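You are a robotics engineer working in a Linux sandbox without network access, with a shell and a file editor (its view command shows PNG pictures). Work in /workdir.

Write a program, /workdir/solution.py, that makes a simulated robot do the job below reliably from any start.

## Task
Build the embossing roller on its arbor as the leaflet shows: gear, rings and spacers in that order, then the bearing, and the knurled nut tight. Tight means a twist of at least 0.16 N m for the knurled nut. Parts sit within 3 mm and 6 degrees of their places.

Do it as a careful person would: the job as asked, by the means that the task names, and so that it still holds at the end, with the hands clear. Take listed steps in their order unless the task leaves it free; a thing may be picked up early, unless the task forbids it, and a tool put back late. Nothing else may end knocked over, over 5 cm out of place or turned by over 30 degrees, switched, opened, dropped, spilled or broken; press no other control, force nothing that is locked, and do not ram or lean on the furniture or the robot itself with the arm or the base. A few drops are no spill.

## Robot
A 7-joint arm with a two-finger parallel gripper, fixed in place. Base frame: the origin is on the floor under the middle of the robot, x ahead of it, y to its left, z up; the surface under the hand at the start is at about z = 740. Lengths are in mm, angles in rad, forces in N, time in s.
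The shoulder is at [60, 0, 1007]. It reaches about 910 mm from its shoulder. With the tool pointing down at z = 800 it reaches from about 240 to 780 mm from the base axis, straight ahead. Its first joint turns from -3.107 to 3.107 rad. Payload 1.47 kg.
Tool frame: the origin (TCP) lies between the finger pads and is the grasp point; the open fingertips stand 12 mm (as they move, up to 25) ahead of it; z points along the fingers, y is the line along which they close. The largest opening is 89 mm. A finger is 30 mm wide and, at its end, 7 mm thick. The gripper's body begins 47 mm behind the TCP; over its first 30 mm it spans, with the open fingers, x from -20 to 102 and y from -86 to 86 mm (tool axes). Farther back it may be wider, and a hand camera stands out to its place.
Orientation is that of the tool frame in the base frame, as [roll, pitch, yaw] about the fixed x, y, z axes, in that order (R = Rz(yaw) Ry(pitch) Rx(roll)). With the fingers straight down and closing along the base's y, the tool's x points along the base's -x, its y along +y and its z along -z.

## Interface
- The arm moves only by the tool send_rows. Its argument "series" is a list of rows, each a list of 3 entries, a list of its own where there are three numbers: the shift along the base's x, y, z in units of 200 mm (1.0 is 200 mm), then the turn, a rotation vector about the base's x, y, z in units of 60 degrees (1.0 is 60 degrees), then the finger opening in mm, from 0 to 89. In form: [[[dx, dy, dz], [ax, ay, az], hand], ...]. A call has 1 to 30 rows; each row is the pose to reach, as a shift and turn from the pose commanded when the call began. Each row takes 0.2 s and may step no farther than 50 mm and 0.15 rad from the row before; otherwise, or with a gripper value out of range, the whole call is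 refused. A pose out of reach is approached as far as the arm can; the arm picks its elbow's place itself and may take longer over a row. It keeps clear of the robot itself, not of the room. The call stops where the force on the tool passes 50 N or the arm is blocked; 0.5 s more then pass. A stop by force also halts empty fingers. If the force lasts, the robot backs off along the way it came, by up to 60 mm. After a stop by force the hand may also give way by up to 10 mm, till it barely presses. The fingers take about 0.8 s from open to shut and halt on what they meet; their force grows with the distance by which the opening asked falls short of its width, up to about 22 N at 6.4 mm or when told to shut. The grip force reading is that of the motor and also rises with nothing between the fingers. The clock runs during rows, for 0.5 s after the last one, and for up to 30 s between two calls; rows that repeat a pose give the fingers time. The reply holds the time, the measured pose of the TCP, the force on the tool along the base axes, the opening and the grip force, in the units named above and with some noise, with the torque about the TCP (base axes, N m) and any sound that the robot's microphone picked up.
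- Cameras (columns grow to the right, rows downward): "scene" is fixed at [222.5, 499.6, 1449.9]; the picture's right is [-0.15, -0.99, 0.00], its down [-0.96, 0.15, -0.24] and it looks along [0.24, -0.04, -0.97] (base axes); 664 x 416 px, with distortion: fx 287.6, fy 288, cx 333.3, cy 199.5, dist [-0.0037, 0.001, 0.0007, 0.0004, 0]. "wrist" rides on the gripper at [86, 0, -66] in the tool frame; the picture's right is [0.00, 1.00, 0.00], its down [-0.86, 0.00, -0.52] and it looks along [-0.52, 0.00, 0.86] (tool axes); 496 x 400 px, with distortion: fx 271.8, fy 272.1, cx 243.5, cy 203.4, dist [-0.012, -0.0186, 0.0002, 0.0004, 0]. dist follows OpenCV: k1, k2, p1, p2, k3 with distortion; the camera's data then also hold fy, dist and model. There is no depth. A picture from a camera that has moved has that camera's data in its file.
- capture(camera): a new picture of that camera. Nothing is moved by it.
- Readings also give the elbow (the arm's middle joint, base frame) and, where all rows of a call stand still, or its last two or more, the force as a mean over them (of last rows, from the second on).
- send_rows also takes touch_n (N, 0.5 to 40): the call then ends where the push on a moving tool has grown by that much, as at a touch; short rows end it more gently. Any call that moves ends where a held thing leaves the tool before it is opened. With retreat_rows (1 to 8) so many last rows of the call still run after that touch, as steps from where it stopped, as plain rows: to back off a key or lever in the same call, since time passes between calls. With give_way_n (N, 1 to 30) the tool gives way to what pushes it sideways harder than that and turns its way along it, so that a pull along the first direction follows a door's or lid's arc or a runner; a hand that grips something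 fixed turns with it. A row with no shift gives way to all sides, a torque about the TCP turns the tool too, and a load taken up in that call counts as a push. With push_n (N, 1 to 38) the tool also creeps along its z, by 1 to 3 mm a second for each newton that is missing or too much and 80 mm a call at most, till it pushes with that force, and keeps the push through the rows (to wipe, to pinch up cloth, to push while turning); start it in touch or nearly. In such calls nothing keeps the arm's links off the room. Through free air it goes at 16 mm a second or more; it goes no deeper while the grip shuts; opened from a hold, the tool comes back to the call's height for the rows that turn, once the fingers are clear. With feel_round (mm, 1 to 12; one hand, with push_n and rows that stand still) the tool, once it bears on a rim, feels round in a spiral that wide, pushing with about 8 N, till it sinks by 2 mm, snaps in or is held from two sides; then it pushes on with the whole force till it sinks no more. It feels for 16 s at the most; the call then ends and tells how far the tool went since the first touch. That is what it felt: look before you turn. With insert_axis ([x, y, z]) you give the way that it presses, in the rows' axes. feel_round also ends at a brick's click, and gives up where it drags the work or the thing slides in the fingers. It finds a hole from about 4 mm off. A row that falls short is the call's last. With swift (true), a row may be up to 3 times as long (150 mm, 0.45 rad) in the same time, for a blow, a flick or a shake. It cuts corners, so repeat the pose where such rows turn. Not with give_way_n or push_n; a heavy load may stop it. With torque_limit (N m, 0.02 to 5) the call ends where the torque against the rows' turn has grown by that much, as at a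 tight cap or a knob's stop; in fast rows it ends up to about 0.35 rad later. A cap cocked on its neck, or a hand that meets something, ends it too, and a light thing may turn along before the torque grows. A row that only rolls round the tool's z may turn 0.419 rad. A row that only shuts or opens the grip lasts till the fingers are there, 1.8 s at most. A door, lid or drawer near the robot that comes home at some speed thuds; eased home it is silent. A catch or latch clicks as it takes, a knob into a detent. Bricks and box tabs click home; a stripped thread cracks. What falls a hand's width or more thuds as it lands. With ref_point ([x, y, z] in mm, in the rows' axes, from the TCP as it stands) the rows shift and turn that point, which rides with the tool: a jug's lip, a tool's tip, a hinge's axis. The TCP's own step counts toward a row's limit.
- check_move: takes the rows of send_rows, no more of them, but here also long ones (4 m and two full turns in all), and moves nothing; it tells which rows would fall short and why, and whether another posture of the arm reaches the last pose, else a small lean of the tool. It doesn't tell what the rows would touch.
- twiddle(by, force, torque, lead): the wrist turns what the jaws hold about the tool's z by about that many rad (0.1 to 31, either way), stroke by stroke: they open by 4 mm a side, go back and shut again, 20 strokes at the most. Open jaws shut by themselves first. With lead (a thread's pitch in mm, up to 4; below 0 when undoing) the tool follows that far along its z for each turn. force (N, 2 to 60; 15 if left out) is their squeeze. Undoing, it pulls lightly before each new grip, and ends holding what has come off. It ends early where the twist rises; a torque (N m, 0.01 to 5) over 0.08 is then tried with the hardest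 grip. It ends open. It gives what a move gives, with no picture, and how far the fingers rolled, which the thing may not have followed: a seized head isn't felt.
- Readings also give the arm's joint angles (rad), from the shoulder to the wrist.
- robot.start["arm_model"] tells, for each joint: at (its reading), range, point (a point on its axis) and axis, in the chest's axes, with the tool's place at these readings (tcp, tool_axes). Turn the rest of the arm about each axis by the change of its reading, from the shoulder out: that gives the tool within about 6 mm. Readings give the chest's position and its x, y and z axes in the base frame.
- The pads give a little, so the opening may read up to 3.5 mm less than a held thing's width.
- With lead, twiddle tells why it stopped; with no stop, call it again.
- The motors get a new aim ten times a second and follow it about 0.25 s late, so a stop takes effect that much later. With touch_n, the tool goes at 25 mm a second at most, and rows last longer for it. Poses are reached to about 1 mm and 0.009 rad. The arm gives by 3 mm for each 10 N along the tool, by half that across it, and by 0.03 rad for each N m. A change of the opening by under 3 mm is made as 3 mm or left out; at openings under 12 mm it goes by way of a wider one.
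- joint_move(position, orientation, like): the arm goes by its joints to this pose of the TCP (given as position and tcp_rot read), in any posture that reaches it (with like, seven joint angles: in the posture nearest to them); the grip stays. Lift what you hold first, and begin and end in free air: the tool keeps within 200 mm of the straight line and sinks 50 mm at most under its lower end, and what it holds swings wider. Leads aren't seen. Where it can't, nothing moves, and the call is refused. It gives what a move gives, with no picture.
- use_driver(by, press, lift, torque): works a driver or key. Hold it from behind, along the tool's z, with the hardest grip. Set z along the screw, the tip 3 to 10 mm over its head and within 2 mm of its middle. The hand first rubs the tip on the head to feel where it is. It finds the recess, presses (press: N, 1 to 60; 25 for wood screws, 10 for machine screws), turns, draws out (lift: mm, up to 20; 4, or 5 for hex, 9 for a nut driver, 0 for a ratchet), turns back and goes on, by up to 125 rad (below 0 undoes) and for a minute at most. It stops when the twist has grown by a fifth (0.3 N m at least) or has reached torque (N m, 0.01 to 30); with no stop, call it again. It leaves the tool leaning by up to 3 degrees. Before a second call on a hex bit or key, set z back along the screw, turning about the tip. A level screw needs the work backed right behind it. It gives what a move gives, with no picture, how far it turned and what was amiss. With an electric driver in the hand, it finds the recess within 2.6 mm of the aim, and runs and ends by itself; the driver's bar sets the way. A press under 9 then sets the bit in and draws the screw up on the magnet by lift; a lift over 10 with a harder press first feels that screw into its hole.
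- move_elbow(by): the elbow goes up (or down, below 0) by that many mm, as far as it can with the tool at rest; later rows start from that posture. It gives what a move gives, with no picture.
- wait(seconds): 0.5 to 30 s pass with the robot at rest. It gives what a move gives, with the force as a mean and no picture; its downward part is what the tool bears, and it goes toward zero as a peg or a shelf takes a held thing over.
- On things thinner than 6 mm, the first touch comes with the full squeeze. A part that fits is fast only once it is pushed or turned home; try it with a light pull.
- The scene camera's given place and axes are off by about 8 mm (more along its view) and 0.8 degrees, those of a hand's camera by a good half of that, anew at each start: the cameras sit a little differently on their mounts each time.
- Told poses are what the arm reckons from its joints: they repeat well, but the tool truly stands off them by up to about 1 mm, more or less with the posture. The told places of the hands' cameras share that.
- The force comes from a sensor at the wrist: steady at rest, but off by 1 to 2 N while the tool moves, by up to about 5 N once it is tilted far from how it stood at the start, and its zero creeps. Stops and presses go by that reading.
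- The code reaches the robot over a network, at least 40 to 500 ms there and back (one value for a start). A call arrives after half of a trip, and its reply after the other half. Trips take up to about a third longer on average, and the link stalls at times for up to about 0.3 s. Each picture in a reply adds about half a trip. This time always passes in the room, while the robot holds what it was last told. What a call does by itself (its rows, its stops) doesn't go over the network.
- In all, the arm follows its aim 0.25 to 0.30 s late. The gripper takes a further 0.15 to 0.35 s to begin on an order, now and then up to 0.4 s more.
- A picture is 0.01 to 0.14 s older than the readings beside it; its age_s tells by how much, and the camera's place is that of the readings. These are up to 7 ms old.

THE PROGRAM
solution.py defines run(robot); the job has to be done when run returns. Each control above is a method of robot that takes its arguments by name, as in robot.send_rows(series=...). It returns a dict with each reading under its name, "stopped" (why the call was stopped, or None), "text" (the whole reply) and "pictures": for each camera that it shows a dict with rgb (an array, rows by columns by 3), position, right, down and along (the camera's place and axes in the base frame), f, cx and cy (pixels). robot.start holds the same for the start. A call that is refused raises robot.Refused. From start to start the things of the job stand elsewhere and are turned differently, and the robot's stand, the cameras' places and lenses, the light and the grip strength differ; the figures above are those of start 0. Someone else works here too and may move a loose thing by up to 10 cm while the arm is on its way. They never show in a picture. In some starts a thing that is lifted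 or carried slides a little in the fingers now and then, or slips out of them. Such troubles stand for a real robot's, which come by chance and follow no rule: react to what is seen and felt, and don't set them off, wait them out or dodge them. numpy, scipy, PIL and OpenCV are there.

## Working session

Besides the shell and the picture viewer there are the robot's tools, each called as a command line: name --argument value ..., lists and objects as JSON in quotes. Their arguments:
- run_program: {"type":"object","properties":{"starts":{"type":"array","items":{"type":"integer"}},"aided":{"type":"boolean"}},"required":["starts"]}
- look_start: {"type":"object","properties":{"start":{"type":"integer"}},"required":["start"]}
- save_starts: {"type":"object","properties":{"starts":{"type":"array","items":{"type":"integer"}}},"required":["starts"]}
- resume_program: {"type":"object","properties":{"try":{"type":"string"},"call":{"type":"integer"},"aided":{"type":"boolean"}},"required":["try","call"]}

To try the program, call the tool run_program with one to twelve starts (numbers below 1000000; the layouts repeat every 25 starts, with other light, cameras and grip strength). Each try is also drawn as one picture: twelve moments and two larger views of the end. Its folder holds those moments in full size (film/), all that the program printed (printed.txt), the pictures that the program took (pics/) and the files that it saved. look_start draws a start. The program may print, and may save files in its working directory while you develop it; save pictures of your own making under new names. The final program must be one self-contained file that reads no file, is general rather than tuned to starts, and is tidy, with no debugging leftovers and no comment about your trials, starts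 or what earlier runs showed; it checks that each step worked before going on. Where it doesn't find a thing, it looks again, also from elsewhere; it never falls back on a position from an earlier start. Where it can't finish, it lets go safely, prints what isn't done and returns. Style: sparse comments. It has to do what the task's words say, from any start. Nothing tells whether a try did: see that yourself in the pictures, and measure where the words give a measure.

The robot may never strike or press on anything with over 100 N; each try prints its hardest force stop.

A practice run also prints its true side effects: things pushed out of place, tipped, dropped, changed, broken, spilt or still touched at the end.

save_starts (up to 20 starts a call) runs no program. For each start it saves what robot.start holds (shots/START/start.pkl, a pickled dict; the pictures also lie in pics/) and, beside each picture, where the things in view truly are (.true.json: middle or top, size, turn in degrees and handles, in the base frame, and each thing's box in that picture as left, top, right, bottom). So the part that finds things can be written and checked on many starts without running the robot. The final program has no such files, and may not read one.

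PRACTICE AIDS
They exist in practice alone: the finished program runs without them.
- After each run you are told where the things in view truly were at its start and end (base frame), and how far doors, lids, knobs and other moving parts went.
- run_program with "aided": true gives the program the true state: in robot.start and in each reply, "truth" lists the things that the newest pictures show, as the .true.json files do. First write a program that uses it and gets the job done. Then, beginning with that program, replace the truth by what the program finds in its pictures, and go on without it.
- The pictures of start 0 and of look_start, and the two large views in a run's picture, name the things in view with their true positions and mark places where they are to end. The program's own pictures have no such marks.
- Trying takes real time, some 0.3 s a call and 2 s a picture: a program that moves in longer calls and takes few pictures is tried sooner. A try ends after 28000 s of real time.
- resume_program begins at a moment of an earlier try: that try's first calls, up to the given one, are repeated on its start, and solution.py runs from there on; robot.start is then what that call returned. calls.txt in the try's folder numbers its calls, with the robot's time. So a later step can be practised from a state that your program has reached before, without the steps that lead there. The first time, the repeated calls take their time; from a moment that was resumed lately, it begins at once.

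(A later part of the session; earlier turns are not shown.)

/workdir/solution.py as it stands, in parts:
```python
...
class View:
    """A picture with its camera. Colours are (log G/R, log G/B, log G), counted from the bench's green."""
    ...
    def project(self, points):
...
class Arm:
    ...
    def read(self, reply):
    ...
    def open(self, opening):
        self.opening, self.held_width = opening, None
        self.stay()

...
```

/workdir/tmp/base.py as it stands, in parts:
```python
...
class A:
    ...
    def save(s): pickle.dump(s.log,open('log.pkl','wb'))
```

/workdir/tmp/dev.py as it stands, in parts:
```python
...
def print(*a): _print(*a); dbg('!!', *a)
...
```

```bash
cd /workdir && cat src/p8_job.py
```

```text
class Builder:
    def __init__(self, robot):
        self.robot, self.arm = robot, Arm(robot)
        self.mount, self.room = None, None
        self.left = list(LEAFLET_ORDER)
        self.origin = None
        self.hold, self.hold_turn = None, 0.0

    def look(self):
        view = View(self.robot.capture(camera="wrist")["pictures"]["wrist"], self.mount)
        for body in finger_bodies(self.arm.width):
            view.hide(body @ self.arm.axes.T + self.arm.place)
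        return view

    def rise(self, z=CRUISE):
        """Lifts the hand to at least that height, and draws it in where the arm would be overstretched."""
        arm = self.arm
        if arm.place[2] < CRUISE - 3:
            arm.shift(min(40.0, CRUISE - arm.place[2]) * UP, 20)
        if arm.place[2] < z - 3:
            distance, bearing = apart(arm.place, SHOULDER), azimuth(arm.place)
            while distance > 450 and not plain_posture(on_bearing(arm.place, distance + 20, z), bearing, arm.tilt):
                distance -= 10
            arm.move(on_bearing(arm.place, distance, z), arm.yaw, arm.tilt)

    def look_down_on(self, target):
        self.rise(LOOKOUT)
        self.arm.swing_to(on_bearing(target, np.clip(apart(target, SHOULDER) - 40, 340, 600), LOOKOUT),
                          azimuth(target), CAMERA_SLANT)
        return self.look()

    def travel(self, pose):
        """Goes to a pose at cruising height. The tool turns only while it is upright."""
        arm = self.arm
        self.rise()
        if not arm.held_width and (arm.twisted() or arm.place[2] > LOOKOUT - 10):
            self.rise(LOOKOUT)
            gate = on_bearing(pose[0], np.clip(apart(pose[0], SHOULDER), 320, 560), LOOKOUT)
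            arm.swing_to(gate, azimuth(gate), 0.0)
        stops = [arm.pose]
        if abs(arm.tilt) > 0.05:
            stops.append((on_bearing(arm.place, min(apart(arm.place, SHOULDER), 600), arm.place[2]), arm.yaw, 0.0))
        if pose[2]:
            stops.append((on_bearing(pose[0], min(apart(pose[0], SHOULDER), 600), pose[0][2]), pose[1], 0.0))
        stops.append(pose)
        path = [step for start, end in zip(stops, stops[1:]) for step in straight_path(start, end)]
        if min(self.room.gap(hand_points(arm.width) @ tool_axes(*step[1:]).T + step[0]).min() for step in path) < 5:
            stops[1:-1] = [(on_bearing(place, min(apart(place, SHOULDER), 600), LOOKOUT), yaw, 0.0)
                           for place, yaw, _ in (arm.pose, pose)]
            path = [step for start, end in zip(stops, stops[1:]) for step in straight_path(start, end)]
        if not arm.follow(path) and np.linalg.norm(arm.place - pose[0]) > 10:
            raise Setback("the arm was held up on its way")

    def find_arbor(self):
        """Finds the arbor, then measures it and the wrist camera's mounting from all round its top."""
        guess = max((spot_plate(View(picture)) for picture in self.robot.start["pictures"].values()),
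                    key=lambda spotted: spotted[1])[0]
        for attempt, swing in enumerate((0, 0.25, -0.25, 0.7, -0.7, 1.3, -1.3)):
            view = self.look_down_on(SHOULDER + turn(swing * UP) @ (at(guess, 0) - SHOULDER))
            arbor, score = match_plate(view, spot_plate(view)[0])
            if score < 0.55 or not plain_posture(at(arbor, CRUISE + 20), azimuth(arbor), 0):
                continue
            self.arm.swing_to(on_bearing(arbor, min(apart(arbor, SHOULDER), 580), LOOKOUT), azimuth(arbor), 0.0)
            views = []
            for aside, height in ((-2.2, 59), (-1.1, 19), (0, 59), (1.1, 19), (2.2, 19)):
                self.arm.move(at(arbor, TIP + height), azimuth(arbor) + aside + 0.06 * attempt)
                views.append(self.look())
            self.arm.move(at(arbor, CRUISE + 20), azimuth(arbor))
            arbor, mount, quality = fit_arbor(views, arbor)
            if quality > 0.45:
                self.mount, self.room = mount, Room(arbor)
                for view in views:
                    self.room.take_in(view)
                return
        raise Setback("the arbor was not found")

    def scan(self, places, enough=lambda: False):
        """Looks down on one place after another until enough() holds, and gives the views."""
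        views = []
        for place in places:
            if enough():
                break
            if self.arm.width < 80:
                self.rise()
                self.arm.open(WIDE_OPEN)
            views.append(self.look_down_on(place))
            self.room.take_in(views[-1])
        return views

    def survey(self):
        """Maps the parts and the leaflet."""
        room = self.room
        places = room.places(room.arbor, SURVEY)
        self.scan(places[:3])
        self.scan(places[3:], lambda: len(room.parts) >= len(LEAFLET_ORDER) and room.find_leaflet())

    def recover(self, kind, near):
        """Looks for a part that fell, and moves it clear if all that shows of it is a patch on the bench."""
        room, known = self.room, list(self.room.parts)

        def found():
            return [part for part in room.parts
                    if all(part.kind is not old.kind or apart(part.place, old.place) > 15 for old in known)
                    and part.kind is kind]

        room.bare &= np.linalg.norm(room.grid - at(near, BENCH), axis=-1) > 150
        views = self.scan(room.places(near, ROUND_ABOUT), found)
        if not found():
            self.clear_stray(kind, views, near)

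    def clear_stray(self, kind, views, near):
        room = self.room
        for stray in by_distance(room.strays(views, kind), near)[:4]:
            view = self.scan([stray.place])[0]
            still_there = room.strays(views + [view], kind)
            choice = room.choice(other for other in still_there if apart(other.place, stray.place) < 25)
            if choice:
                centre, _, score = fit_face(view, kind, at(choice[0].place, BENCH + kind.height + 7), 14)
                refined = score > 0.35 and room.choice([Part(kind, centre[:2], 0)])
                self.move_clear(*(refined or choice))
                return

    def move_clear(self, part, grasp):
        """Takes by feel a part that leans, stands on edge or lies on another, and lays it in the open."""
        arm, room, kind = self.arm, self.room, part.kind
        room.forget(part)
        room.tried.append(grasp.grip)
        landing = room.landing(part, grasp.grip)
        if not landing:
            raise Setback("there is no room to move it to")
        arm.opening = opening = open_width(kind) + np.clip(2 * grasp.room - 8, 0, 16)
        self.travel(grasp.hover)
        self.come_down(grasp)
        for floor in (BENCH + 14, BENCH + 7, BENCH):
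            arm.open(opening)
            arm.move(*grip_pose(kind, part.place, *grasp.grip[1:], floor), step=5, touch_n=5)
            if arm.leant:
                raise Setback("the arm met something on its way down")
            arm.grip(2 * kind.radius - 8)
            if arm.width > 2 * kind.radius - 4:
                self.origin, self.hold = (part, grasp), (at(part.place, floor + kind.height) - arm.place) @ arm.axes
                arm.shift(SHIFT_LIFT * UP, 12)
                self.relocate(kind, landing)
                return
        self.lay_flat(kind, landing.grip[0])

    def lay_flat(self, kind, towards):
        """Feels for a part that stands on edge between the fingers, and tips it onto its face."""
        arm = self.arm
        arm.open(arm.opening)
        arm.shift(12 * UP, 10)
        arm.grip()
        on_edge = abs(arm.width - kind.height) < 3
        arm.open(kind.height + 12)
        if on_edge:
            arm.shift(max(kind.radius - 16, 2) * UP, 10)
            arm.shift(35 * arm.axes[:, 1] * np.sign(arm.axes[:, 1] @ (towards - arm.place)), 5, touch_n=6)
        self.rise()

    def choose(self, kind, near):
        """A part of that kind, or else one that looks like it and has only been seen from afar, with its grasp."""
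        room = self.room

        def best():
            alike = [part for part in room.parts if part.sharpness < 1.1 and not room.tries(part)
                     and any({kind, part.kind} <= group for group in LOOKALIKES)]
            surplus = [part for part in alike if sum(other.kind is part.kind for other in room.parts)
                       > self.left.count(part.kind) or not part.sharpness]
            return room.choice(by_distance([part for part in room.parts if part.kind is kind], near)
                               + sorted(surplus, key=lambda part: part.sharpness))

        views = self.scan(room.places(room.arbor, SURVEY), best)
        choice = best()
        if choice:
            return choice
        room.parts = [part._replace(sharpness=0.0) for part in room.parts]
        self.clear_stray(kind, views, near)
        raise Missing("it was not found lying free within reach")

    def come_down(self, grasp):
        tight = grasp.room < 10 or grasp.grip[2] > 0.7
        if not self.arm.move(*grasp.near, **({"step": 10, "touch_n": 6} if tight else {"step": 30})):
            raise Setback("the arm met something on its way down")

    def approach(self, part, grasp):
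        """Comes down over a part, and gives the close view of it, or None if it is not where it was."""
        arm, room = self.arm, self.room
        room.tried.append(grasp.grip)
        arm.opening = open_width(part.kind)
        self.travel(grasp.hover)
        room.take_in(self.look())
        again = room.part_at(part.place, 12)
        if not again or room.grasp(again, *grasp.grip[1:]).room < min(grasp.room - 4, 8):
            return None
        self.come_down(room.grasp(again, *grasp.grip[1:]))
        view = self.look()
        room.forget(again)
        room.take_in(view)
        return view if room.part_at(again.place, 8) else None

    def close_on(self, kind, centre, pose):
        """Goes down round a part whose top has its middle at centre, and grips it."""
        arm = self.arm
        if arm.move(pose[0] + (kind.height + 4) * UP, *pose[1:], step=10, touch_n=5):
            arm.move(*pose, step=5, touch_n=5)
        if arm.place[2] > pose[0][2] + 3:
            raise Setback("a finger came down on something")
        arm.grip()
        if abs(arm.width - 2 * kind.radius + 0.5) > 2.5:
            arm.open(open_width(kind))
            raise Setback("the fingers did not close on it")
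        self.hold = (centre - arm.place) @ arm.axes * [1, 0, 1]

    def fetch(self, kind, near):
        """Takes a part from the bench with upright fingers; one that they can't get at is first moved."""
        arm, room = self.arm, self.room
        for _ in range(8):
            part, grasp = self.choose(kind, near)
            if room.tries(part) > 1:
                self.move_clear(part, grasp)
                continue
            view = self.approach(part, grasp)
            part = view and room.part_at(part.place, 20)
            if not part or part.kind is not kind:
                if arm.place[2] < CRUISE - 10:
                    arm.move(*grasp.hover)
                    room.take_in(self.look())
                continue
            centre, bore, _ = fit_face(view, kind, at(part.place, BENCH + kind.height), 3)
            grasp = room.grasp(part, *grasp.grip[1:])
            landing = grasp.grip[2] and room.landing(part, grasp.grip)
            if grasp.grip[2] and not landing:
                raise Setback("there is no room to move it to")
            self.close_on(kind, centre, grasp.grip)
            self.origin, self.hold_turn = (part, grasp), bore - arm.yaw
            room.forget(part)
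            arm.shift(SHIFT_LIFT * UP, 12)
            if not landing:
                arm.move(*grasp.hover)
                return
            self.relocate(kind, landing)
        raise Setback("it could not be picked up")

    def relocate(self, kind, landing):
        """Takes the part just lifted to a landing, over whatever lies between."""
        part, grasp = self.origin
        if self.room.room_on_low_way(part, grasp.grip, landing.grip) < 2:
            self.arm.move(*grasp.hover)
            self.travel(landing.hover)
        self.set_down(kind, landing)

    def set_down(self, kind, landing):
        """Lowers the held part onto the bench and lets go."""
        arm = self.arm
        place, yaw, tilt = landing.grip
        arm.move(place + SHIFT_LIFT * UP, yaw, tilt, step=25)
        arm.move(place - 4 * UP, yaw, tilt, step=5, touch_n=4)
        self.room.parts.append(Part(kind, (arm.place + arm.axes @ self.hold)[:2], 0.5))
        self.room.tried.clear()
        arm.open(open_width(kind) + 6)
        arm.move(*landing.near, step=20)
        arm.move(*landing.hover)

    def underside(self, kind):
        return (self.arm.place + self.arm.axes @ self.hold)[2] - kind.height

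    def pose_on_arbor(self, kind, underside):
        """The pose that holds the part on the arbor's axis, its bore turned to fit."""
        arbor = self.room.arbor
        yaw = azimuth(arbor)
        if kind.hexagonal:
            yaw += wrap(arbor[2] - self.hold_turn - yaw, np.pi / 3)
            if abs(wrap(yaw - self.arm.yaw)) < 1.3 and apart(self.arm.place, arbor) < 15:
                yaw = self.arm.yaw + wrap(yaw - self.arm.yaw, np.pi / 3)
        return at(arbor, underside + kind.height) - tool_axes(yaw) @ self.hold, yaw, 0.0

    def measure_hold(self, kind):
        """Measures how the part sits in the fingers now."""
        arm, view = self.arm, self.look()
        expected = arm.place + arm.axes @ self.hold
        loose, _, score = fit_face(view, kind, expected, 8, free_height=True)
        centre, bore, _ = fit_face(view, kind, expected, 8)
        if score < 0.4 or abs(loose[2] - expected[2]) > 2.5 or apart(centre, expected) > 4:
            raise Setback("it has slid in the fingers")
        self.hold, self.hold_turn = (centre - arm.place) @ arm.axes, bore - arm.yaw

    def thread(self, kind):
        """Puts the held part on the arbor, as far down as the hand can follow it."""
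        arm = self.arm
        goal = THREAD_START if kind is NUT else max(self.room.stack, self.underside(kind) - arm.place[2] + PALM_CLEAR)
        self.travel(self.pose_on_arbor(kind, TIP + 16))
        self.measure_hold(kind)
        arm.move(*self.pose_on_arbor(kind, TIP + 5), step=4)
        if kind.hexagonal and not arm.move(*self.pose_on_arbor(kind, HEX_TOP + 4), step=5, touch_n=5):
            raise Setback("it caught on the arbor's tip")
        arm.move(*self.pose_on_arbor(kind, goal - 1), step=4, touch_n=6)
        for remedy in (self.wriggle, self.feel_round, self.wriggle, None):
            if self.underside(kind) < goal + 2.5:
                return
            if not remedy:
                raise Setback("it would not go on")
            remedy()
            if self.underside(kind) > goal + 0.5 and arm.reply["force"][2] < 5:
                arm.shift((goal - 0.5 - self.underside(kind)) * UP, 4, touch_n=7)

    def wriggle(self):
        turns = np.outer(0.09 * np.sin(np.arange(-1, 9).clip(0) * np.pi / 4), UP)
        self.arm.send(np.zeros_like(turns), turns, push_n=7, give_way_n=2)

    def feel_round(self):
        self.arm.stay(2, push_n=8, feel_round=4)

    def tighten(self):
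        """Runs the nut down its thread; True once it has stood the full twist twice in a row."""
        arm, stops = self.arm, 0
        arm.held_width = None
        for _ in range(8):
            arm.read(self.robot.twiddle(by=31 if stops == 0 else 1, force=15, torque=NUT_TORQUE, lead=PITCH))
            stops = stops + 1 if "torque" in (arm.reply["stopped"] or "") else 0
            if stops == 2:
                break
        arm.open(open_width(NUT) + 6)
        return stops == 2

    def on_its_seat(self, kind):
        """Looks at the stack, from up to three sides."""
        arm, arbor = self.arm, self.room.arbor
        first = arm.yaw if apart(arm.place, arbor) < 15 else azimuth(arbor)
        for yaw in (first, azimuth(arbor) + 1.1, azimuth(arbor) - 1.1):
            self.travel((at(arbor, CRUISE), yaw, 0.0))
            if seen_seated(self.look(), kind, arbor, self.room.stack):
                return True
        return False

    def pinch_on_arbor(self, kind):
        """Feels for a part that has caught on the arbor's shoulder or thread, and keeps hold of it."""
        arm, arbor = self.arm, self.room.arbor
        floor = max(self.room.stack + 2, THREAD_START - 4 if kind is NUT else HEX_TOP - 6)
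        arm.opening = min(open_width(kind) + 10, WIDE_OPEN)
        self.travel((at(arbor, CRUISE), azimuth(arbor), 0.0))
        arm.move(*grip_pose(kind, arbor, arm.yaw, 0.0, floor), step=5, touch_n=5)
        arm.grip()
        self.hold = np.array([0, 0, fingertips(2 * kind.radius) - kind.height - 3])
        if arm.width > 2 * kind.radius - 5:
            return True
        arm.open(open_width(kind))
        self.rise()
        return False

    def settle(self, kind):
        """Lets go of a part on the arbor, or tightens the nut; True if it is then on its seat."""
        if kind is NUT:
            return any((self.arm.held_width or self.pinch_on_arbor(kind)) and self.tighten() and self.on_its_seat(kind)
                       for _ in range(2))
        threaded = bool(self.arm.held_width)
        self.arm.open(open_width(kind))
        if self.on_its_seat(kind):
            return True
        if self.pinch_on_arbor(kind):
            raise Setback("it stayed on the arbor's shoulder")
        return threaded

    def put_back(self, kind):
        """Gets the hand empty and up; what it holds goes back onto the bench."""
        arm = self.arm
        try:
            if arm.held_width:
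                part, grasp = self.origin
                landing = self.room.landing(part, grasp.grip) or grasp
                self.travel(landing.hover)
                self.set_down(kind, landing)
        except (Setback, self.robot.Refused) as setback:
            print(f"{kind.name}: {setback}")
        arm.open(max(open_width(kind), arm.opening))
        self.rise()

    def fit(self, kind):
        """Gets the next part onto its seat. One that has fallen is sought on the arbor or the bench."""
        arm, arbor = self.arm, self.room.arbor
        near, searches = arbor, 0
        self.room.tried.clear()
        self.room.find_leaflet()
        for _ in range(12):
            lost_at, arm.lost_at = arm.lost_at, None
            try:
                if lost_at is None:
                    self.fetch(kind, near)
                    self.thread(kind)
                if (lost_at is None or apart(lost_at, arbor) < 45) and self.settle(kind):
                    self.room.stack += kind.height
                    return
                near = arbor if lost_at is None else lost_at
                self.recover(kind, near)
            except (Setback, self.robot.Refused) as setback:
                print(f"{kind.name}: {setback}")
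                self.put_back(kind)
                searches += isinstance(setback, Missing)
                if searches == 4:
                    break
        raise Setback("a part did not get onto its seat")


def run(robot):
    builder = Builder(robot)
    try:
        builder.find_arbor()
        builder.survey()
        while builder.left:
            builder.fit(builder.left[0])
            builder.left.pop(0)
        print("The roller is built and its nut is tight.")
    except (Setback, robot.Refused) as setback:
        print(f"Stopped, as {setback}. Not fitted: {', '.join(kind.name for kind in builder.left)}.")
    with suppress(Setback, robot.Refused):
        builder.rise(LOOKOUT)
```

```bash
cd /workdir && cat src/p*.py > solution.py && python -c "import ast;ast.parse(open('solution.py').read())" && (python -m pyflakes solution.py 2>/dev/null; true) && wc solution.py && mkdir -p tmp/v3 && cp src/p*.py tmp/v3/ && ls && cat tmp/summ.py
```

```text
 1187  7143 58152 solution.py
pics
runs
shots
solution.py
src
start0
tmp
import sys,re,glob
for f in sys.argv[1:]:
  for d in sorted(glob.glob(f'/workdir/runs/{f}')):
    t=open(d+'/dbg.txt').read();out=[]
    for sec in t.split('\nfit (')[1:]:
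        nm=sec.split(')')[0].split()[0][:3]
        rem=''.join(m[0].upper() for m in re.findall(r'\n(press|wriggle|feel_round|set_down|put_back|pinch_on_arbor) \(',sec) ).replace('S','s')
        rem=''.join({'press':'P','wriggle':'W','feel_round':'F','set_down':'s','put_back':'b','pinch_on_arbor':'!','recover':'R','move_clear':'M'}[m] for m in re.findall(r'\n(press|wriggle|feel_round|set_down|put_back|pinch_on_arbor|recover|move_clear) \(',sec))
        off=re.findall(r"'off', array\(\[(.*?)\]",sec);off=[float(x) for x in off[-1].split(',')] if off else None
        ch=len(re.findall(r'\nchoose ',sec));seat=re.findall(r'on_its_seat (True|False)',sec)
        out.append(f"{nm}{'x%d'%ch if ch>1 else ''}{':'+rem[:12] if rem else ''}{'?' if 'False' in seat else ''}"+(f"({off[0]:.1f},{off[1]:.1f})" if off and '-o' in sys.argv else ''))
    warn=len(re.findall('leant|blocked|fell short|REFUSED|Traceback',t))
    print(d.split('/')[-1],' '.join(out),f'WARN{warn}' if warn else '')
```

run_program --starts '[201,203,206,207,209,211,213,215,216,218,221,222]'

```text
start 201: the program ran to its end; ended at 622 s after 298 calls; force stops 0; side effects: none; picture: runs/017_start201/film.png
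truly, at the start (base frame, mm): drive gear middle [654.0, 283.0, 746.0], turned -116.0 degrees; brass dot ring middle [332.0, 615.0, 747.0], turned -133.0 degrees; black spacer middle [292.0, 280.0, 744.0], turned -178.0 degrees; steel quilting ring middle [533.0, 91.0, 747.0], turned -94.0 degrees; red spacer middle [567.0, 517.0, 744.0], turned 145.0 degrees; blued wave ring middle [573.0, 627.0, 747.0], turned -123.0 degrees; red spacer middle [418.0, 70.0, 744.0], turned -45.0 degrees; steel quilting ring middle [363.0, 252.0, 747.0], turned -4.0 degrees; black spacer middle [456.0, 490.0, 744.0], turned -36.0 degrees; brass dot ring middle [275.0, 439.0, 747.0], turned 148.0 degrees; ball bearing middle [328.0, 184.0, 745.0], turned -128.0 degrees; knurled nut middle [528.0, 443.0, 747.0], turned -58.0 degrees
truly, at the end (base frame, mm): drive gear middle [460.0, 350.0, 786.0], turned -88.0 degrees; brass dot ring middle [460.0, 350.0, 891.0], turned -149.0 degrees; steel quilting ring middle [460.0, 350.0, 868.0], turned -90.0 degrees; blued wave ring middle [460.0, 350.0, 845.0], turned -151.0 degrees; steel quilting ring middle [460.0, 350.0, 822.0], turned 30.0 degrees; brass dot ring middle [460.0, 350.0, 799.0], turned 151.0 degrees; ball bearing middle [460.0, 350.0, 903.0], turned -121.0 degrees; knurled nut middle [460.0, 350.0, 916.0], turned -58.0 degrees
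The roller is built and its nut is tight.

start 203: the program ran to its end; ended at 780 s after 442 calls; force stops 0; side effects: none; picture: runs/017_start203/film.png
truly, at the start (base frame, mm): drive gear middle [657.0, 95.0, 746.0], turned 110.0 degrees; brass dot ring middle [323.0, 123.0, 747.0], turned 19.0 degrees; black spacer middle [413.0, 320.0, 744.0], turned -114.0 degrees; steel quilting ring middle [526.0, 0.0, 747.0], turned -110.0 degrees; red spacer middle [538.0, 552.0, 744.0], turned -151.0 degrees; blued wave ring middle [442.0, 641.0, 747.0], turned 1.0 degrees; red spacer middle [411.0, -87.0, 744.0], turned 14.0 degrees; steel quilting ring middle [633.0, 198.0, 747.0], turned -61.0 degrees; black spacer middle [539.0, 425.0, 744.0], turned -89.0 degrees; brass dot ring middle [638.0, 286.0, 747.0], turned -75.0 degrees; ball bearing middle [279.0, 247.0, 745.0], turned 91.0 degrees; knurled nut middle [414.0, 43.0, 747.0], turned -135.0 degrees
truly, at the end (base frame, mm): drive gear middle [460.0, 200.0, 786.0], turned 150.0 degrees; brass dot ring middle [460.0, 200.0, 799.0], turned 28.0 degrees; steel quilting ring middle [460.0, 200.0, 868.0], turned -91.0 degrees; red spacer middle [460.0, 200.0, 856.0], turned 150.0 degrees; blued wave ring middle [460.0, 200.0, 845.0], turned -30.0 degrees; steel quilting ring middle [460.0, 200.0, 822.0], turned -30.0 degrees; black spacer middle [460.0, 200.0, 879.0], turned -90.0 degrees; brass dot ring middle [460.0, 200.0, 891.0], turned -90.0 degrees; ball bearing middle [460.0, 200.0, 903.0], turned 73.0 degrees; knurled nut middle [460.0, 200.0, 916.0], turned -102.0 degrees
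drive gear: it has slid in the fingers
steel quilting ring: it slipped out of the fingers
red spacer: it would not go on
brass dot ring: it slipped out of the fingers
brass dot ring: it has slid in the fingers
ball bearing: it slipped out of the fingers
knurled nut: it slipped out of the fingers
The roller is built and its nut is tight.

start 206: the program ran to its end; ended at 539 s after 280 calls; force stops 0; side effects: none; picture: runs/017_start206/film.png
truly, at the start (base frame, mm): drive gear middle [737.0, 2.0, 746.0], turned 37.0 degrees; brass dot ring middle [560.0, 371.0, 747.0], turned -147.0 degrees; black spacer middle [561.0, 65.0, 744.0], turned -75.0 degrees; steel quilting ring middle [532.0, -134.0, 747.0], turned -13.0 degrees; red spacer middle [437.0, 501.0, 744.0], turned 147.0 degrees; blued wave ring middle [580.0, 182.0, 747.0], turned 136.0 degrees; red spacer middle [658.0, 94.0, 744.0], turned -139.0 degrees; steel quilting ring middle [454.0, 131.0, 747.0], turned -81.0 degrees; black spacer middle [362.0, 321.0, 744.0], turned -78.0 degrees; brass dot ring middle [319.0, 22.0, 747.0], turned -60.0 degrees; ball bearing middle [568.0, 526.0, 745.0], turned 26.0 degrees; knurled nut middle [342.0, 106.0, 747.0], turned 0.0 degrees
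truly, at the end (base frame, mm): drive gear middle [510.0, 250.0, 786.0], turned 90.0 degrees; brass dot ring middle [510.0, 250.0, 799.0], turned -150.0 degrees; black spacer middle [510.0, 250.0, 879.0], turned -30.0 degrees; steel quilting ring middle [510.0, 250.0, 868.0], turned 30.0 degrees; blued wave ring middle [510.0, 250.0, 845.0], turned 150.0 degrees; steel quilting ring middle [510.0, 250.0, 822.0], turned -30.0 degrees; brass dot ring middle [510.0, 250.0, 891.0], turned -30.0 degrees; ball bearing middle [510.0, 250.0, 903.0], turned 13.0 degrees; knurled nut middle [510.0, 250.0, 916.0], turned 11.0 degrees; leaflet middle [796.0, 411.0, 873.0], turned -101.0 degrees
The roller is built and its nut is tight.

start 207: the program ran to its end; ended at 582 s after 278 calls; force stops 0; side effects: none; picture: runs/017_start207/film.png
truly, at the start (base frame, mm): drive gear middle [368.0, -385.0, 746.0], turned -139.0 degrees; brass dot ring middle [371.0, -589.0, 747.0], turned -153.0 degrees; black spacer middle [286.0, -605.0, 744.0], turned -93.0 degrees; steel quilting ring middle [224.0, -324.0, 747.0], turned -121.0 degrees; red spacer middle [522.0, -497.0, 744.0], turned 150.0 degrees; blued wave ring middle [568.0, -593.0, 747.0], turned -122.0 degrees; red spacer middle [174.0, -469.0, 744.0], turned -44.0 degrees; steel quilting ring middle [341.0, -270.0, 747.0], turned -123.0 degrees; black spacer middle [496.0, -419.0, 744.0], turned 42.0 degrees; brass dot ring middle [268.0, -461.0, 747.0], turned 93.0 degrees; ball bearing middle [475.0, -285.0, 745.0], turned -54.0 degrees; knurled nut middle [568.0, -404.0, 747.0], turned 52.0 degrees
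truly, at the end (base frame, mm): drive gear middle [400.0, -460.0, 786.0], turned -120.0 degrees; brass dot ring middle [400.0, -460.0, 799.0], turned 180.0 degrees; steel quilting ring middle [400.0, -460.0, 868.0], turned -119.0 degrees; blued wave ring middle [400.0, -460.0, 845.0], turned -120.0 degrees; steel quilting ring middle [400.0, -460.0, 822.0], turned -60.0 degrees; brass dot ring middle [400.0, -460.0, 891.0], turned 119.0 degrees; ball bearing middle [400.0, -460.0, 903.0], turned -72.0 degrees; knurled nut middle [400.0, -460.0, 916.0], turned 37.0 degrees
The roller is built and its nut is tight.

start 209: the program ran to its end; ended at 589 s after 276 calls; force stops 0; side effects: none; picture: runs/017_start209/film.png
truly, at the start (base frame, mm): drive gear middle [435.0, 36.0, 746.0], turned -137.0 degrees; brass dot ring middle [319.0, 386.0, 747.0], turned 162.0 degrees; black spacer middle [509.0, -150.0, 744.0], turned -117.0 degrees; steel quilting ring middle [612.0, 214.0, 747.0], turned 59.0 degrees; red spacer middle [512.0, 384.0, 744.0], turned -9.0 degrees; blued wave ring middle [414.0, 583.0, 747.0], turned 109.0 degrees; red spacer middle [612.0, 107.0, 744.0], turned 8.0 degrees; steel quilting ring middle [622.0, 350.0, 747.0], turned -86.0 degrees; black spacer middle [401.0, 389.0, 744.0], turned 125.0 degrees; brass dot ring middle [610.0, -12.0, 747.0], turned 162.0 degrees; ball bearing middle [437.0, 138.0, 745.0], turned 50.0 degrees; knurled nut middle [427.0, -59.0, 747.0], turned -73.0 degrees
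truly, at the end (base frame, mm): drive gear middle [510.0, 250.0, 786.0], turned -90.0 degrees; brass dot ring middle [510.0, 251.0, 799.0], turned 150.0 degrees; steel quilting ring middle [510.0, 250.0, 822.0], turned 90.0 degrees; blued wave ring middle [510.0, 250.0, 845.0], turned 90.0 degrees; steel quilting ring middle [510.0, 250.0, 868.0], turned -89.0 degrees; brass dot ring middle [510.0, 250.0, 891.0], turned -150.0 degrees; ball bearing middle [510.0, 250.0, 903.0], turned 59.0 degrees; knurled nut middle [510.0, 250.0, 916.0], turned -34.0 degrees; leaflet middle [799.0, 467.0, 873.0], turned -98.0 degrees
The roller is built and its nut is tight.

start 211: the program ran to its end; ended at 601 s after 287 calls; force stops 0; side effects: none; picture: runs/017_start211/film.png
truly, at the start (base frame, mm): drive gear middle [561.0, 376.0, 746.0], turned -26.0 degrees; brass dot ring middle [469.0, 410.0, 747.0], turned 172.0 degrees; black spacer middle [405.0, 173.0, 744.0], turned 95.0 degrees; steel quilting ring middle [490.0, -192.0, 747.0], turned -176.0 degrees; red spacer middle [387.0, 290.0, 744.0], turned 15.0 degrees; blued wave ring middle [562.0, 521.0, 747.0], turned 85.0 degrees; red spacer middle [583.0, 109.0, 744.0], turned 43.0 degrees; steel quilting ring middle [383.0, 407.0, 747.0], turned 121.0 degrees; black spacer middle [603.0, 180.0, 744.0], turned 85.0 degrees; brass dot ring middle [673.0, 92.0, 747.0], turned 118.0 degrees; ball bearing middle [363.0, 492.0, 745.0], turned -19.0 degrees; knurled nut middle [398.0, 29.0, 747.0], turned 18.0 degrees
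truly, at the end (base frame, mm): drive gear middle [510.0, 250.0, 786.0], turned -30.0 degrees; brass dot ring middle [510.0, 250.0, 799.0], turned 150.0 degrees; steel quilting ring middle [510.0, 250.0, 868.0], turned -149.0 degrees; blued wave ring middle [510.0, 250.0, 845.0], turned 90.0 degrees; steel quilting ring middle [510.0, 250.0, 822.0], turned 89.0 degrees; brass dot ring middle [510.0, 250.0, 891.0], turned 150.0 degrees; ball bearing middle [510.0, 251.0, 903.0], turned -48.0 degrees; knurled nut middle [510.0, 250.0, 916.0], turned 49.0 degrees
The roller is built and its nut is tight.

start 213: the program ran to its end; ended at 654 s after 331 calls; force stops 0; side effects: none; picture: runs/017_start213/film.png
truly, at the start (base frame, mm): drive gear middle [283.0, -218.0, 746.0], turned 34.0 degrees; brass dot ring middle [441.0, -293.0, 747.0], turned -140.0 degrees; black spacer middle [64.0, -522.0, 744.0], turned -116.0 degrees; steel quilting ring middle [133.0, -626.0, 747.0], turned 152.0 degrees; red spacer middle [342.0, -303.0, 744.0], turned -7.0 degrees; blued wave ring middle [757.0, -322.0, 747.0], turned 24.0 degrees; red spacer middle [182.0, -481.0, 744.0], turned -20.0 degrees; steel quilting ring middle [499.0, -432.0, 747.0], turned 138.0 degrees; black spacer middle [210.0, -376.0, 744.0], turned -178.0 degrees; brass dot ring middle [381.0, -548.0, 747.0], turned -40.0 degrees; ball bearing middle [571.0, -352.0, 745.0], turned 66.0 degrees; knurled nut middle [94.0, -287.0, 747.0], turned -99.0 degrees
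truly, at the end (base frame, mm): drive gear middle [350.0, -410.0, 786.0], turned 0.0 degrees; brass dot ring middle [350.0, -410.0, 891.0], turned 180.0 degrees; steel quilting ring middle [350.0, -410.0, 868.0], turned -180.0 degrees; blued wave ring middle [350.0, -410.0, 845.0], turned -1.0 degrees; steel quilting ring middle [350.0, -410.0, 822.0], turned 120.0 degrees; brass dot ring middle [350.0, -410.0, 799.0], turned -60.0 degrees; ball bearing middle [350.0, -410.0, 903.0], turned 46.0 degrees; knurled nut middle [350.0, -410.0, 916.0], turned -71.0 degrees
red spacer: it slipped out of the fingers
knurled nut: it has slid in the fingers
The roller is built and its nut is tight.

start 215: the program ran to its end; ended at 617 s after 312 calls; force stops 0; side effects: none; picture: runs/017_start215/film.png
truly, at the start (base frame, mm): drive gear middle [670.0, 259.0, 746.0], turned -166.0 degrees; brass dot ring middle [601.0, 550.0, 747.0], turned -149.0 degrees; black spacer middle [363.0, 319.0, 744.0], turned 75.0 degrees; steel quilting ring middle [523.0, -11.0, 747.0], turned 65.0 degrees; red spacer middle [391.0, 210.0, 744.0], turned -25.0 degrees; blued wave ring middle [559.0, 242.0, 747.0], turned 170.0 degrees; red spacer middle [423.0, 75.0, 744.0], turned 146.0 degrees; steel quilting ring middle [608.0, 409.0, 747.0], turned -127.0 degrees; black spacer middle [394.0, 566.0, 744.0], turned -47.0 degrees; brass dot ring middle [475.0, 203.0, 747.0], turned 76.0 degrees; ball bearing middle [467.0, 548.0, 745.0], turned 118.0 degrees; knurled nut middle [384.0, 428.0, 747.0], turned 112.0 degrees
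truly, at the end (base frame, mm): drive gear middle [510.0, 350.0, 786.0], turned -150.0 degrees; brass dot ring middle [510.0, 350.0, 891.0], turned 149.0 degrees; steel quilting ring middle [510.0, 350.0, 868.0], turned 150.0 degrees; blued wave ring middle [510.0, 350.0, 845.0], turned 150.0 degrees; steel quilting ring middle [510.0, 350.0, 822.0], turned 90.0 degrees; brass dot ring middle [510.0, 350.0, 799.0], turned 90.0 degrees; ball bearing middle [510.0, 350.0, 903.0], turned 102.0 degrees; knurled nut middle [510.0, 350.0, 916.0], turned 98.0 degrees; leaflet middle [773.0, 569.0, 873.0], turned -89.0 degrees
steel quilting ring: it slipped out of the fingers
steel quilting ring: it slipped out of the fingers
The roller is built and its nut is tight.

start 216: the program ran to its end; ended at 626 s after 296 calls; force stops 0; side effects: none; picture: runs/017_start216/film.png
truly, at the start (base frame, mm): drive gear middle [350.0, 63.0, 746.0], turned 156.0 degrees; brass dot ring middle [303.0, 191.0, 747.0], turned -75.0 degrees; black spacer middle [383.0, -53.0, 744.0], turned 86.0 degrees; steel quilting ring middle [563.0, -64.0, 747.0], turned 146.0 degrees; red spacer middle [503.0, 469.0, 744.0], turned -178.0 degrees; blued wave ring middle [534.0, 690.0, 747.0], turned 87.0 degrees; red spacer middle [558.0, 39.0, 744.0], turned 48.0 degrees; steel quilting ring middle [470.0, 600.0, 747.0], turned 113.0 degrees; black spacer middle [329.0, 395.0, 744.0], turned 142.0 degrees; brass dot ring middle [446.0, 144.0, 747.0], turned -119.0 degrees; ball bearing middle [444.0, 344.0, 745.0], turned 138.0 degrees; knurled nut middle [552.0, 374.0, 747.0], turned -65.0 degrees
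truly, at the end (base frame, mm): drive gear middle [510.0, 250.0, 786.0], turned 150.0 degrees; brass dot ring middle [510.0, 251.0, 891.0], turned -90.0 degrees; steel quilting ring middle [510.0, 250.0, 822.0], turned -150.0 degrees; blued wave ring middle [510.0, 250.0, 845.0], turned 90.0 degrees; steel quilting ring middle [510.0, 250.0, 868.0], turned 90.0 degrees; brass dot ring middle [510.0, 250.0, 799.0], turned -90.0 degrees; ball bearing middle [510.0, 251.0, 903.0], turned 86.0 degrees; knurled nut middle [510.0, 250.0, 916.0], turned -67.0 degrees; leaflet middle [776.0, 470.0, 873.0], turned -94.0 degrees
The roller is built and its nut is tight.

start 218: the program ran to its end; ended at 801 s after 397 calls; force stops 0; side effects: none; picture: runs/017_start218/film.png
truly, at the start (base frame, mm): drive gear middle [404.0, 147.0, 746.0], turned -162.0 degrees; brass dot ring middle [430.0, 275.0, 747.0], turned -59.0 degrees; black spacer middle [544.0, -18.0, 744.0], turned 29.0 degrees; steel quilting ring middle [642.0, -82.0, 747.0], turned -98.0 degrees; red spacer middle [525.0, 75.0, 744.0], turned -71.0 degrees; blued wave ring middle [328.0, 346.0, 747.0], turned -104.0 degrees; red spacer middle [318.0, -32.0, 744.0], turned 53.0 degrees; steel quilting ring middle [595.0, 431.0, 747.0], turned -86.0 degrees; black spacer middle [601.0, 240.0, 744.0], turned -172.0 degrees; brass dot ring middle [581.0, 154.0, 747.0], turned 83.0 degrees; ball bearing middle [346.0, 547.0, 745.0], turned 55.0 degrees; knurled nut middle [472.0, 378.0, 747.0], turned -51.0 degrees
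truly, at the end (base frame, mm): drive gear middle [510.0, 250.0, 786.0], turned -151.0 degrees; brass dot ring middle [510.0, 251.0, 799.0], turned -30.0 degrees; steel quilting ring middle [510.0, 250.0, 868.0], turned -90.0 degrees; blued wave ring middle [510.0, 251.0, 845.0], turned -150.0 degrees; steel quilting ring middle [510.0, 250.0, 822.0], turned -92.0 degrees; brass dot ring middle [510.0, 251.0, 891.0], turned 91.0 degrees; ball bearing middle [510.0, 250.0, 903.0], turned 22.0 degrees; knurled nut middle [510.0, 250.0, 916.0], turned -62.0 degrees; leaflet middle [803.0, 461.0, 873.0], turned -103.0 degrees
black spacer: it slipped out of the fingers
black spacer: it slipped out of the fingers
steel quilting ring: it slipped out of the fingers
brass dot ring: it has slid in the fingers
brass dot ring: it has slid in the fingers
brass dot ring: it has slid in the fingers
brass dot ring: it slipped out of the fingers
brass dot ring: it has slid in the fingers
brass dot ring: it slipped out of the fingers
The roller is built and its nut is tight.

start 221: the program ran to its end; ended at 603 s after 281 calls; force stops 0; side effects: none; picture: runs/017_start221/film.png
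truly, at the start (base frame, mm): drive gear middle [293.0, 148.0, 746.0], turned -87.0 degrees; brass dot ring middle [422.0, 553.0, 747.0], turned -179.0 degrees; black spacer middle [613.0, -100.0, 744.0], turned -158.0 degrees; steel quilting ring middle [452.0, 79.0, 747.0], turned 111.0 degrees; red spacer middle [350.0, 306.0, 744.0], turned 131.0 degrees; blued wave ring middle [538.0, 676.0, 747.0], turned 70.0 degrees; red spacer middle [524.0, 168.0, 744.0], turned 119.0 degrees; steel quilting ring middle [558.0, 469.0, 747.0], turned 145.0 degrees; black spacer middle [285.0, 410.0, 744.0], turned 83.0 degrees; brass dot ring middle [619.0, 69.0, 747.0], turned -88.0 degrees; ball bearing middle [568.0, 319.0, 745.0], turned -4.0 degrees; knurled nut middle [393.0, 172.0, 747.0], turned 22.0 degrees
truly, at the end (base frame, mm): drive gear middle [460.0, 300.0, 786.0], turned -90.0 degrees; brass dot ring middle [460.0, 301.0, 799.0], turned 150.0 degrees; black spacer middle [460.0, 300.0, 879.0], turned -91.0 degrees; steel quilting ring middle [460.0, 300.0, 868.0], turned 151.0 degrees; red spacer middle [460.0, 300.0, 833.0], turned 149.0 degrees; blued wave ring middle [460.0, 300.0, 845.0], turned 29.0 degrees; red spacer middle [460.0, 300.0, 856.0], turned 151.0 degrees; steel quilting ring middle [460.0, 300.0, 822.0], turned 30.0 degrees; black spacer middle [460.0, 300.0, 810.0], turned 30.0 degrees; brass dot ring middle [460.0, 300.0, 891.0], turned -31.0 degrees; ball bearing middle [460.0, 300.0, 903.0], turned -113.0 degrees; knurled nut middle [460.0, 300.0, 916.0], turned 33.0 degrees; leaflet middle [717.0, 532.0, 873.0], turned -88.0 degrees
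The roller is built and its nut is tight.

start 222: the program ran to its end; ended at 651 s after 296 calls; force stops 0; side effects: none; picture: runs/017_start222/film.png
truly, at the start (base frame, mm): drive gear middle [489.0, 175.0, 746.0], turned -143.0 degrees; brass dot ring middle [283.0, 453.0, 747.0], turned -60.0 degrees; black spacer middle [448.0, 38.0, 744.0], turned 68.0 degrees; steel quilting ring middle [705.0, 172.0, 747.0], turned -33.0 degrees; red spacer middle [279.0, 537.0, 744.0], turned -147.0 degrees; blued wave ring middle [335.0, 663.0, 747.0], turned 64.0 degrees; red spacer middle [581.0, 42.0, 744.0], turned 145.0 degrees; steel quilting ring middle [628.0, 391.0, 747.0], turned -70.0 degrees; black spacer middle [527.0, 446.0, 744.0], turned -89.0 degrees; brass dot ring middle [362.0, 174.0, 747.0], turned -104.0 degrees; ball bearing middle [449.0, 623.0, 745.0], turned -166.0 degrees; knurled nut middle [422.0, 458.0, 747.0], turned -102.0 degrees
truly, at the end (base frame, mm): drive gear middle [460.0, 350.0, 786.0], turned -151.0 degrees; brass dot ring middle [460.0, 350.0, 799.0], turned -90.0 degrees; black spacer middle [460.0, 350.0, 879.0], turned 93.0 degrees; steel quilting ring middle [460.0, 350.0, 868.0], turned -31.0 degrees; blued wave ring middle [460.0, 350.0, 845.0], turned 30.0 degrees; red spacer middle [460.0, 350.0, 856.0], turned -150.0 degrees; steel quilting ring middle [460.0, 350.0, 822.0], turned -148.0 degrees; black spacer middle [460.0, 350.0, 810.0], turned -89.0 degrees; brass dot ring middle [460.0, 350.0, 891.0], turned -89.0 degrees; ball bearing middle [460.0, 350.0, 903.0], turned 177.0 degrees; knurled nut middle [460.0, 350.0, 916.0], turned -103.0 degrees; leaflet middle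 [792.0, 545.0, 873.0], turned -90.0 degrees
The roller is built and its nut is tight.
```

```bash
cd /workdir && ls runs/017_start201 runs/017_start201/film && ls runs/017_start201/pics | head -5 && ls runs/017_start201/pics | tail -6 && python -c "
from PIL import Image
import glob
for f in glob.glob('runs/017_start201/film/*')+['runs/017_start201/film.png']: print(f, Image.open(f).size)" && tail -12 runs/017_start201/calls.txt
```

```text
runs/017_start201:
calls.txt
film
film.png
pics
printed.txt
solution.py

runs/017_start201/film:
00_0s.png
01_25s.png
02_54s.png
03_78s.png
04_101s.png
05_128s.png
06_171s.png
07_212s.png
08_262s.png
09_327s.png
10_425s.png
11_622s.png
000_scene.json
000_scene.png
000_wrist.json
000_wrist.png
002_wrist.json
323_wrist.json
323_wrist.png
330_wrist.json
330_wrist.png
343_wrist.json
343_wrist.png
runs/017_start201/film/08_262s.png (640, 400)
runs/017_start201/film/06_171s.png (640, 400)
runs/017_start201/film/00_0s.png (640, 400)
runs/017_start201/film/02_54s.png (640, 400)
runs/017_start201/film/01_25s.png (640, 400)
runs/017_start201/film/03_78s.png (640, 400)
runs/017_start201/film/07_212s.png (640, 400)
runs/017_start201/film/10_425s.png (640, 400)
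runs/017_start201/film/09_327s.png (640, 400)
runs/017_start201/film/11_622s.png (640, 400)
runs/017_start201/film/05_128s.png (640, 400)
runs/017_start201/film/04_101s.png (640, 400)
runs/017_start201/film.png (1280, 1000)
287 435.5 s capture
288 437.0 s send_rows
289 438.5 s send_rows
290 505.3 s twiddle
291 569.1 s twiddle
292 604.6 s twiddle
293 617.8 s twiddle
294 618.7 s send_rows
295 619.8 s send_rows
296 620.7 s send_rows
297 620.9 s capture
298 622.3 s send_rows
```

View /workdir/runs/017_start218/film.png

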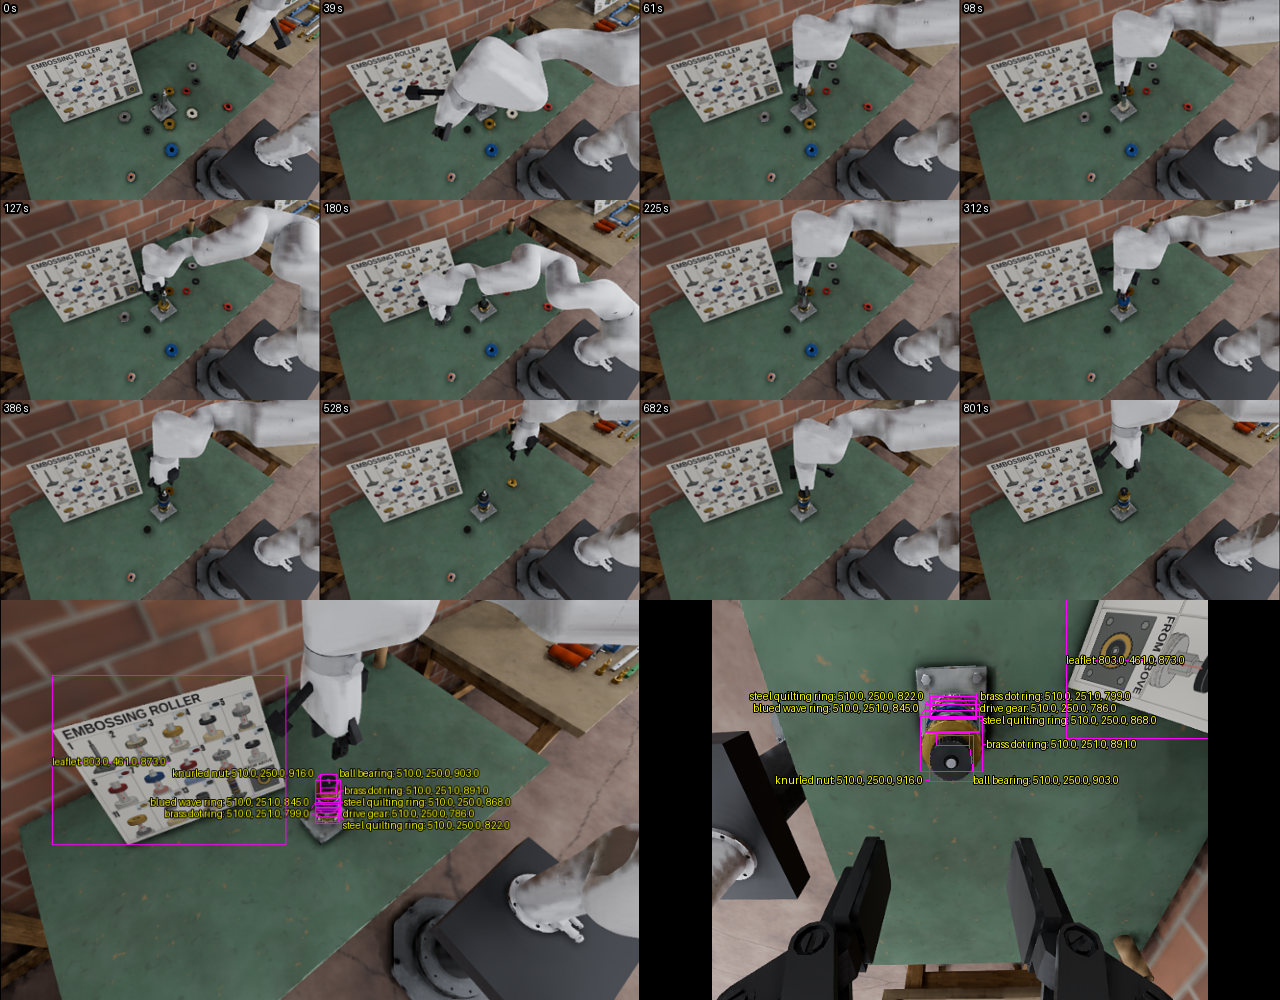

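```bash
cd /workdir && cat runs/017_start201/pics/343_wrist.json | head -c 700; echo; cat > tmp/seats.py <<'E'
import sys,glob,json,numpy as np,cv2
sys.path.insert(0,'/workdir')
import solution as S
from PIL import Image
rows=[]
for d in sorted(glob.glob('/workdir/runs/'+sys.argv[1])):
    pics=[]
    for f in sorted(glob.glob(d+'/pics/*_wrist.json')):
        j=json.load(open(f))
        pos,right,down,along=(np.array(j[k]) for k in('position','right','down','along'))
        y=right; z=-0.517*down+0.856*along; x=np.cross(y,z)
        tcp=pos-86*x+66*z
        pics.append((f,j,tcp,z))
    arb=pics[-1][2]
    sel=[p for p in pics if np.linalg.norm(p[2]-arb)<5 and p[3][2]<-0.99]
    # keep pictures with open fingers only: the one after each release
    tiles=[]
    for f,j,tcp,z in sel:
        j=dict(j);j['rgb']=np.array(Image.open(f[:-4]+'png').convert('RGB'))
        v=S.View(j)
        u,w=v.project(np.array([[arb[0],arb[1],865.]]))[0]
        c=cv2.getRectSubPix(j['rgb'],(110,170),(float(u),float(w)))
        tiles.append(cv2.resize(c,(66,102),interpolation=cv2.INTER_AREA))
    tiles=tiles[-24:]+[np.zeros((102,66,3),np.uint8)]*(24-len(tiles))
    r=np.hstack(tiles).copy(); cv2.putText(r,d[-3:],(2,12),0,0.45,(255,255,0),1); rows.append(r)
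    print(d[-3:],len(sel),end='; ')
im=np.vstack(rows); im=im[:,:np.nonzero(im.any((0,2)))[0].max()+1]
Image.fromarray(im).save('/workdir/tmp/seats.png')
E
python tmp/seats.py '017_*'
```

```text
{"position": [534.8, 392.8, 1031.5], "right": [0.5186, -0.855, -0.0022], "down": [-0.7295, -0.4438, 0.5207], "along": [-0.4461, -0.2684, -0.8537], "f": 271.8, "cx": 243.5, "cy": 203.4, "fy": 272.1, "dist": [-0.012, -0.0186, 0.0002, 0.0004, 0], "model": "radial", "age_s": 0.097}
201 24; 203 27; 206 24; 207 25; 209 26; 211 24; 213 28; 215 24; 216 24; 218 28; 221 23; 222 24; 
```

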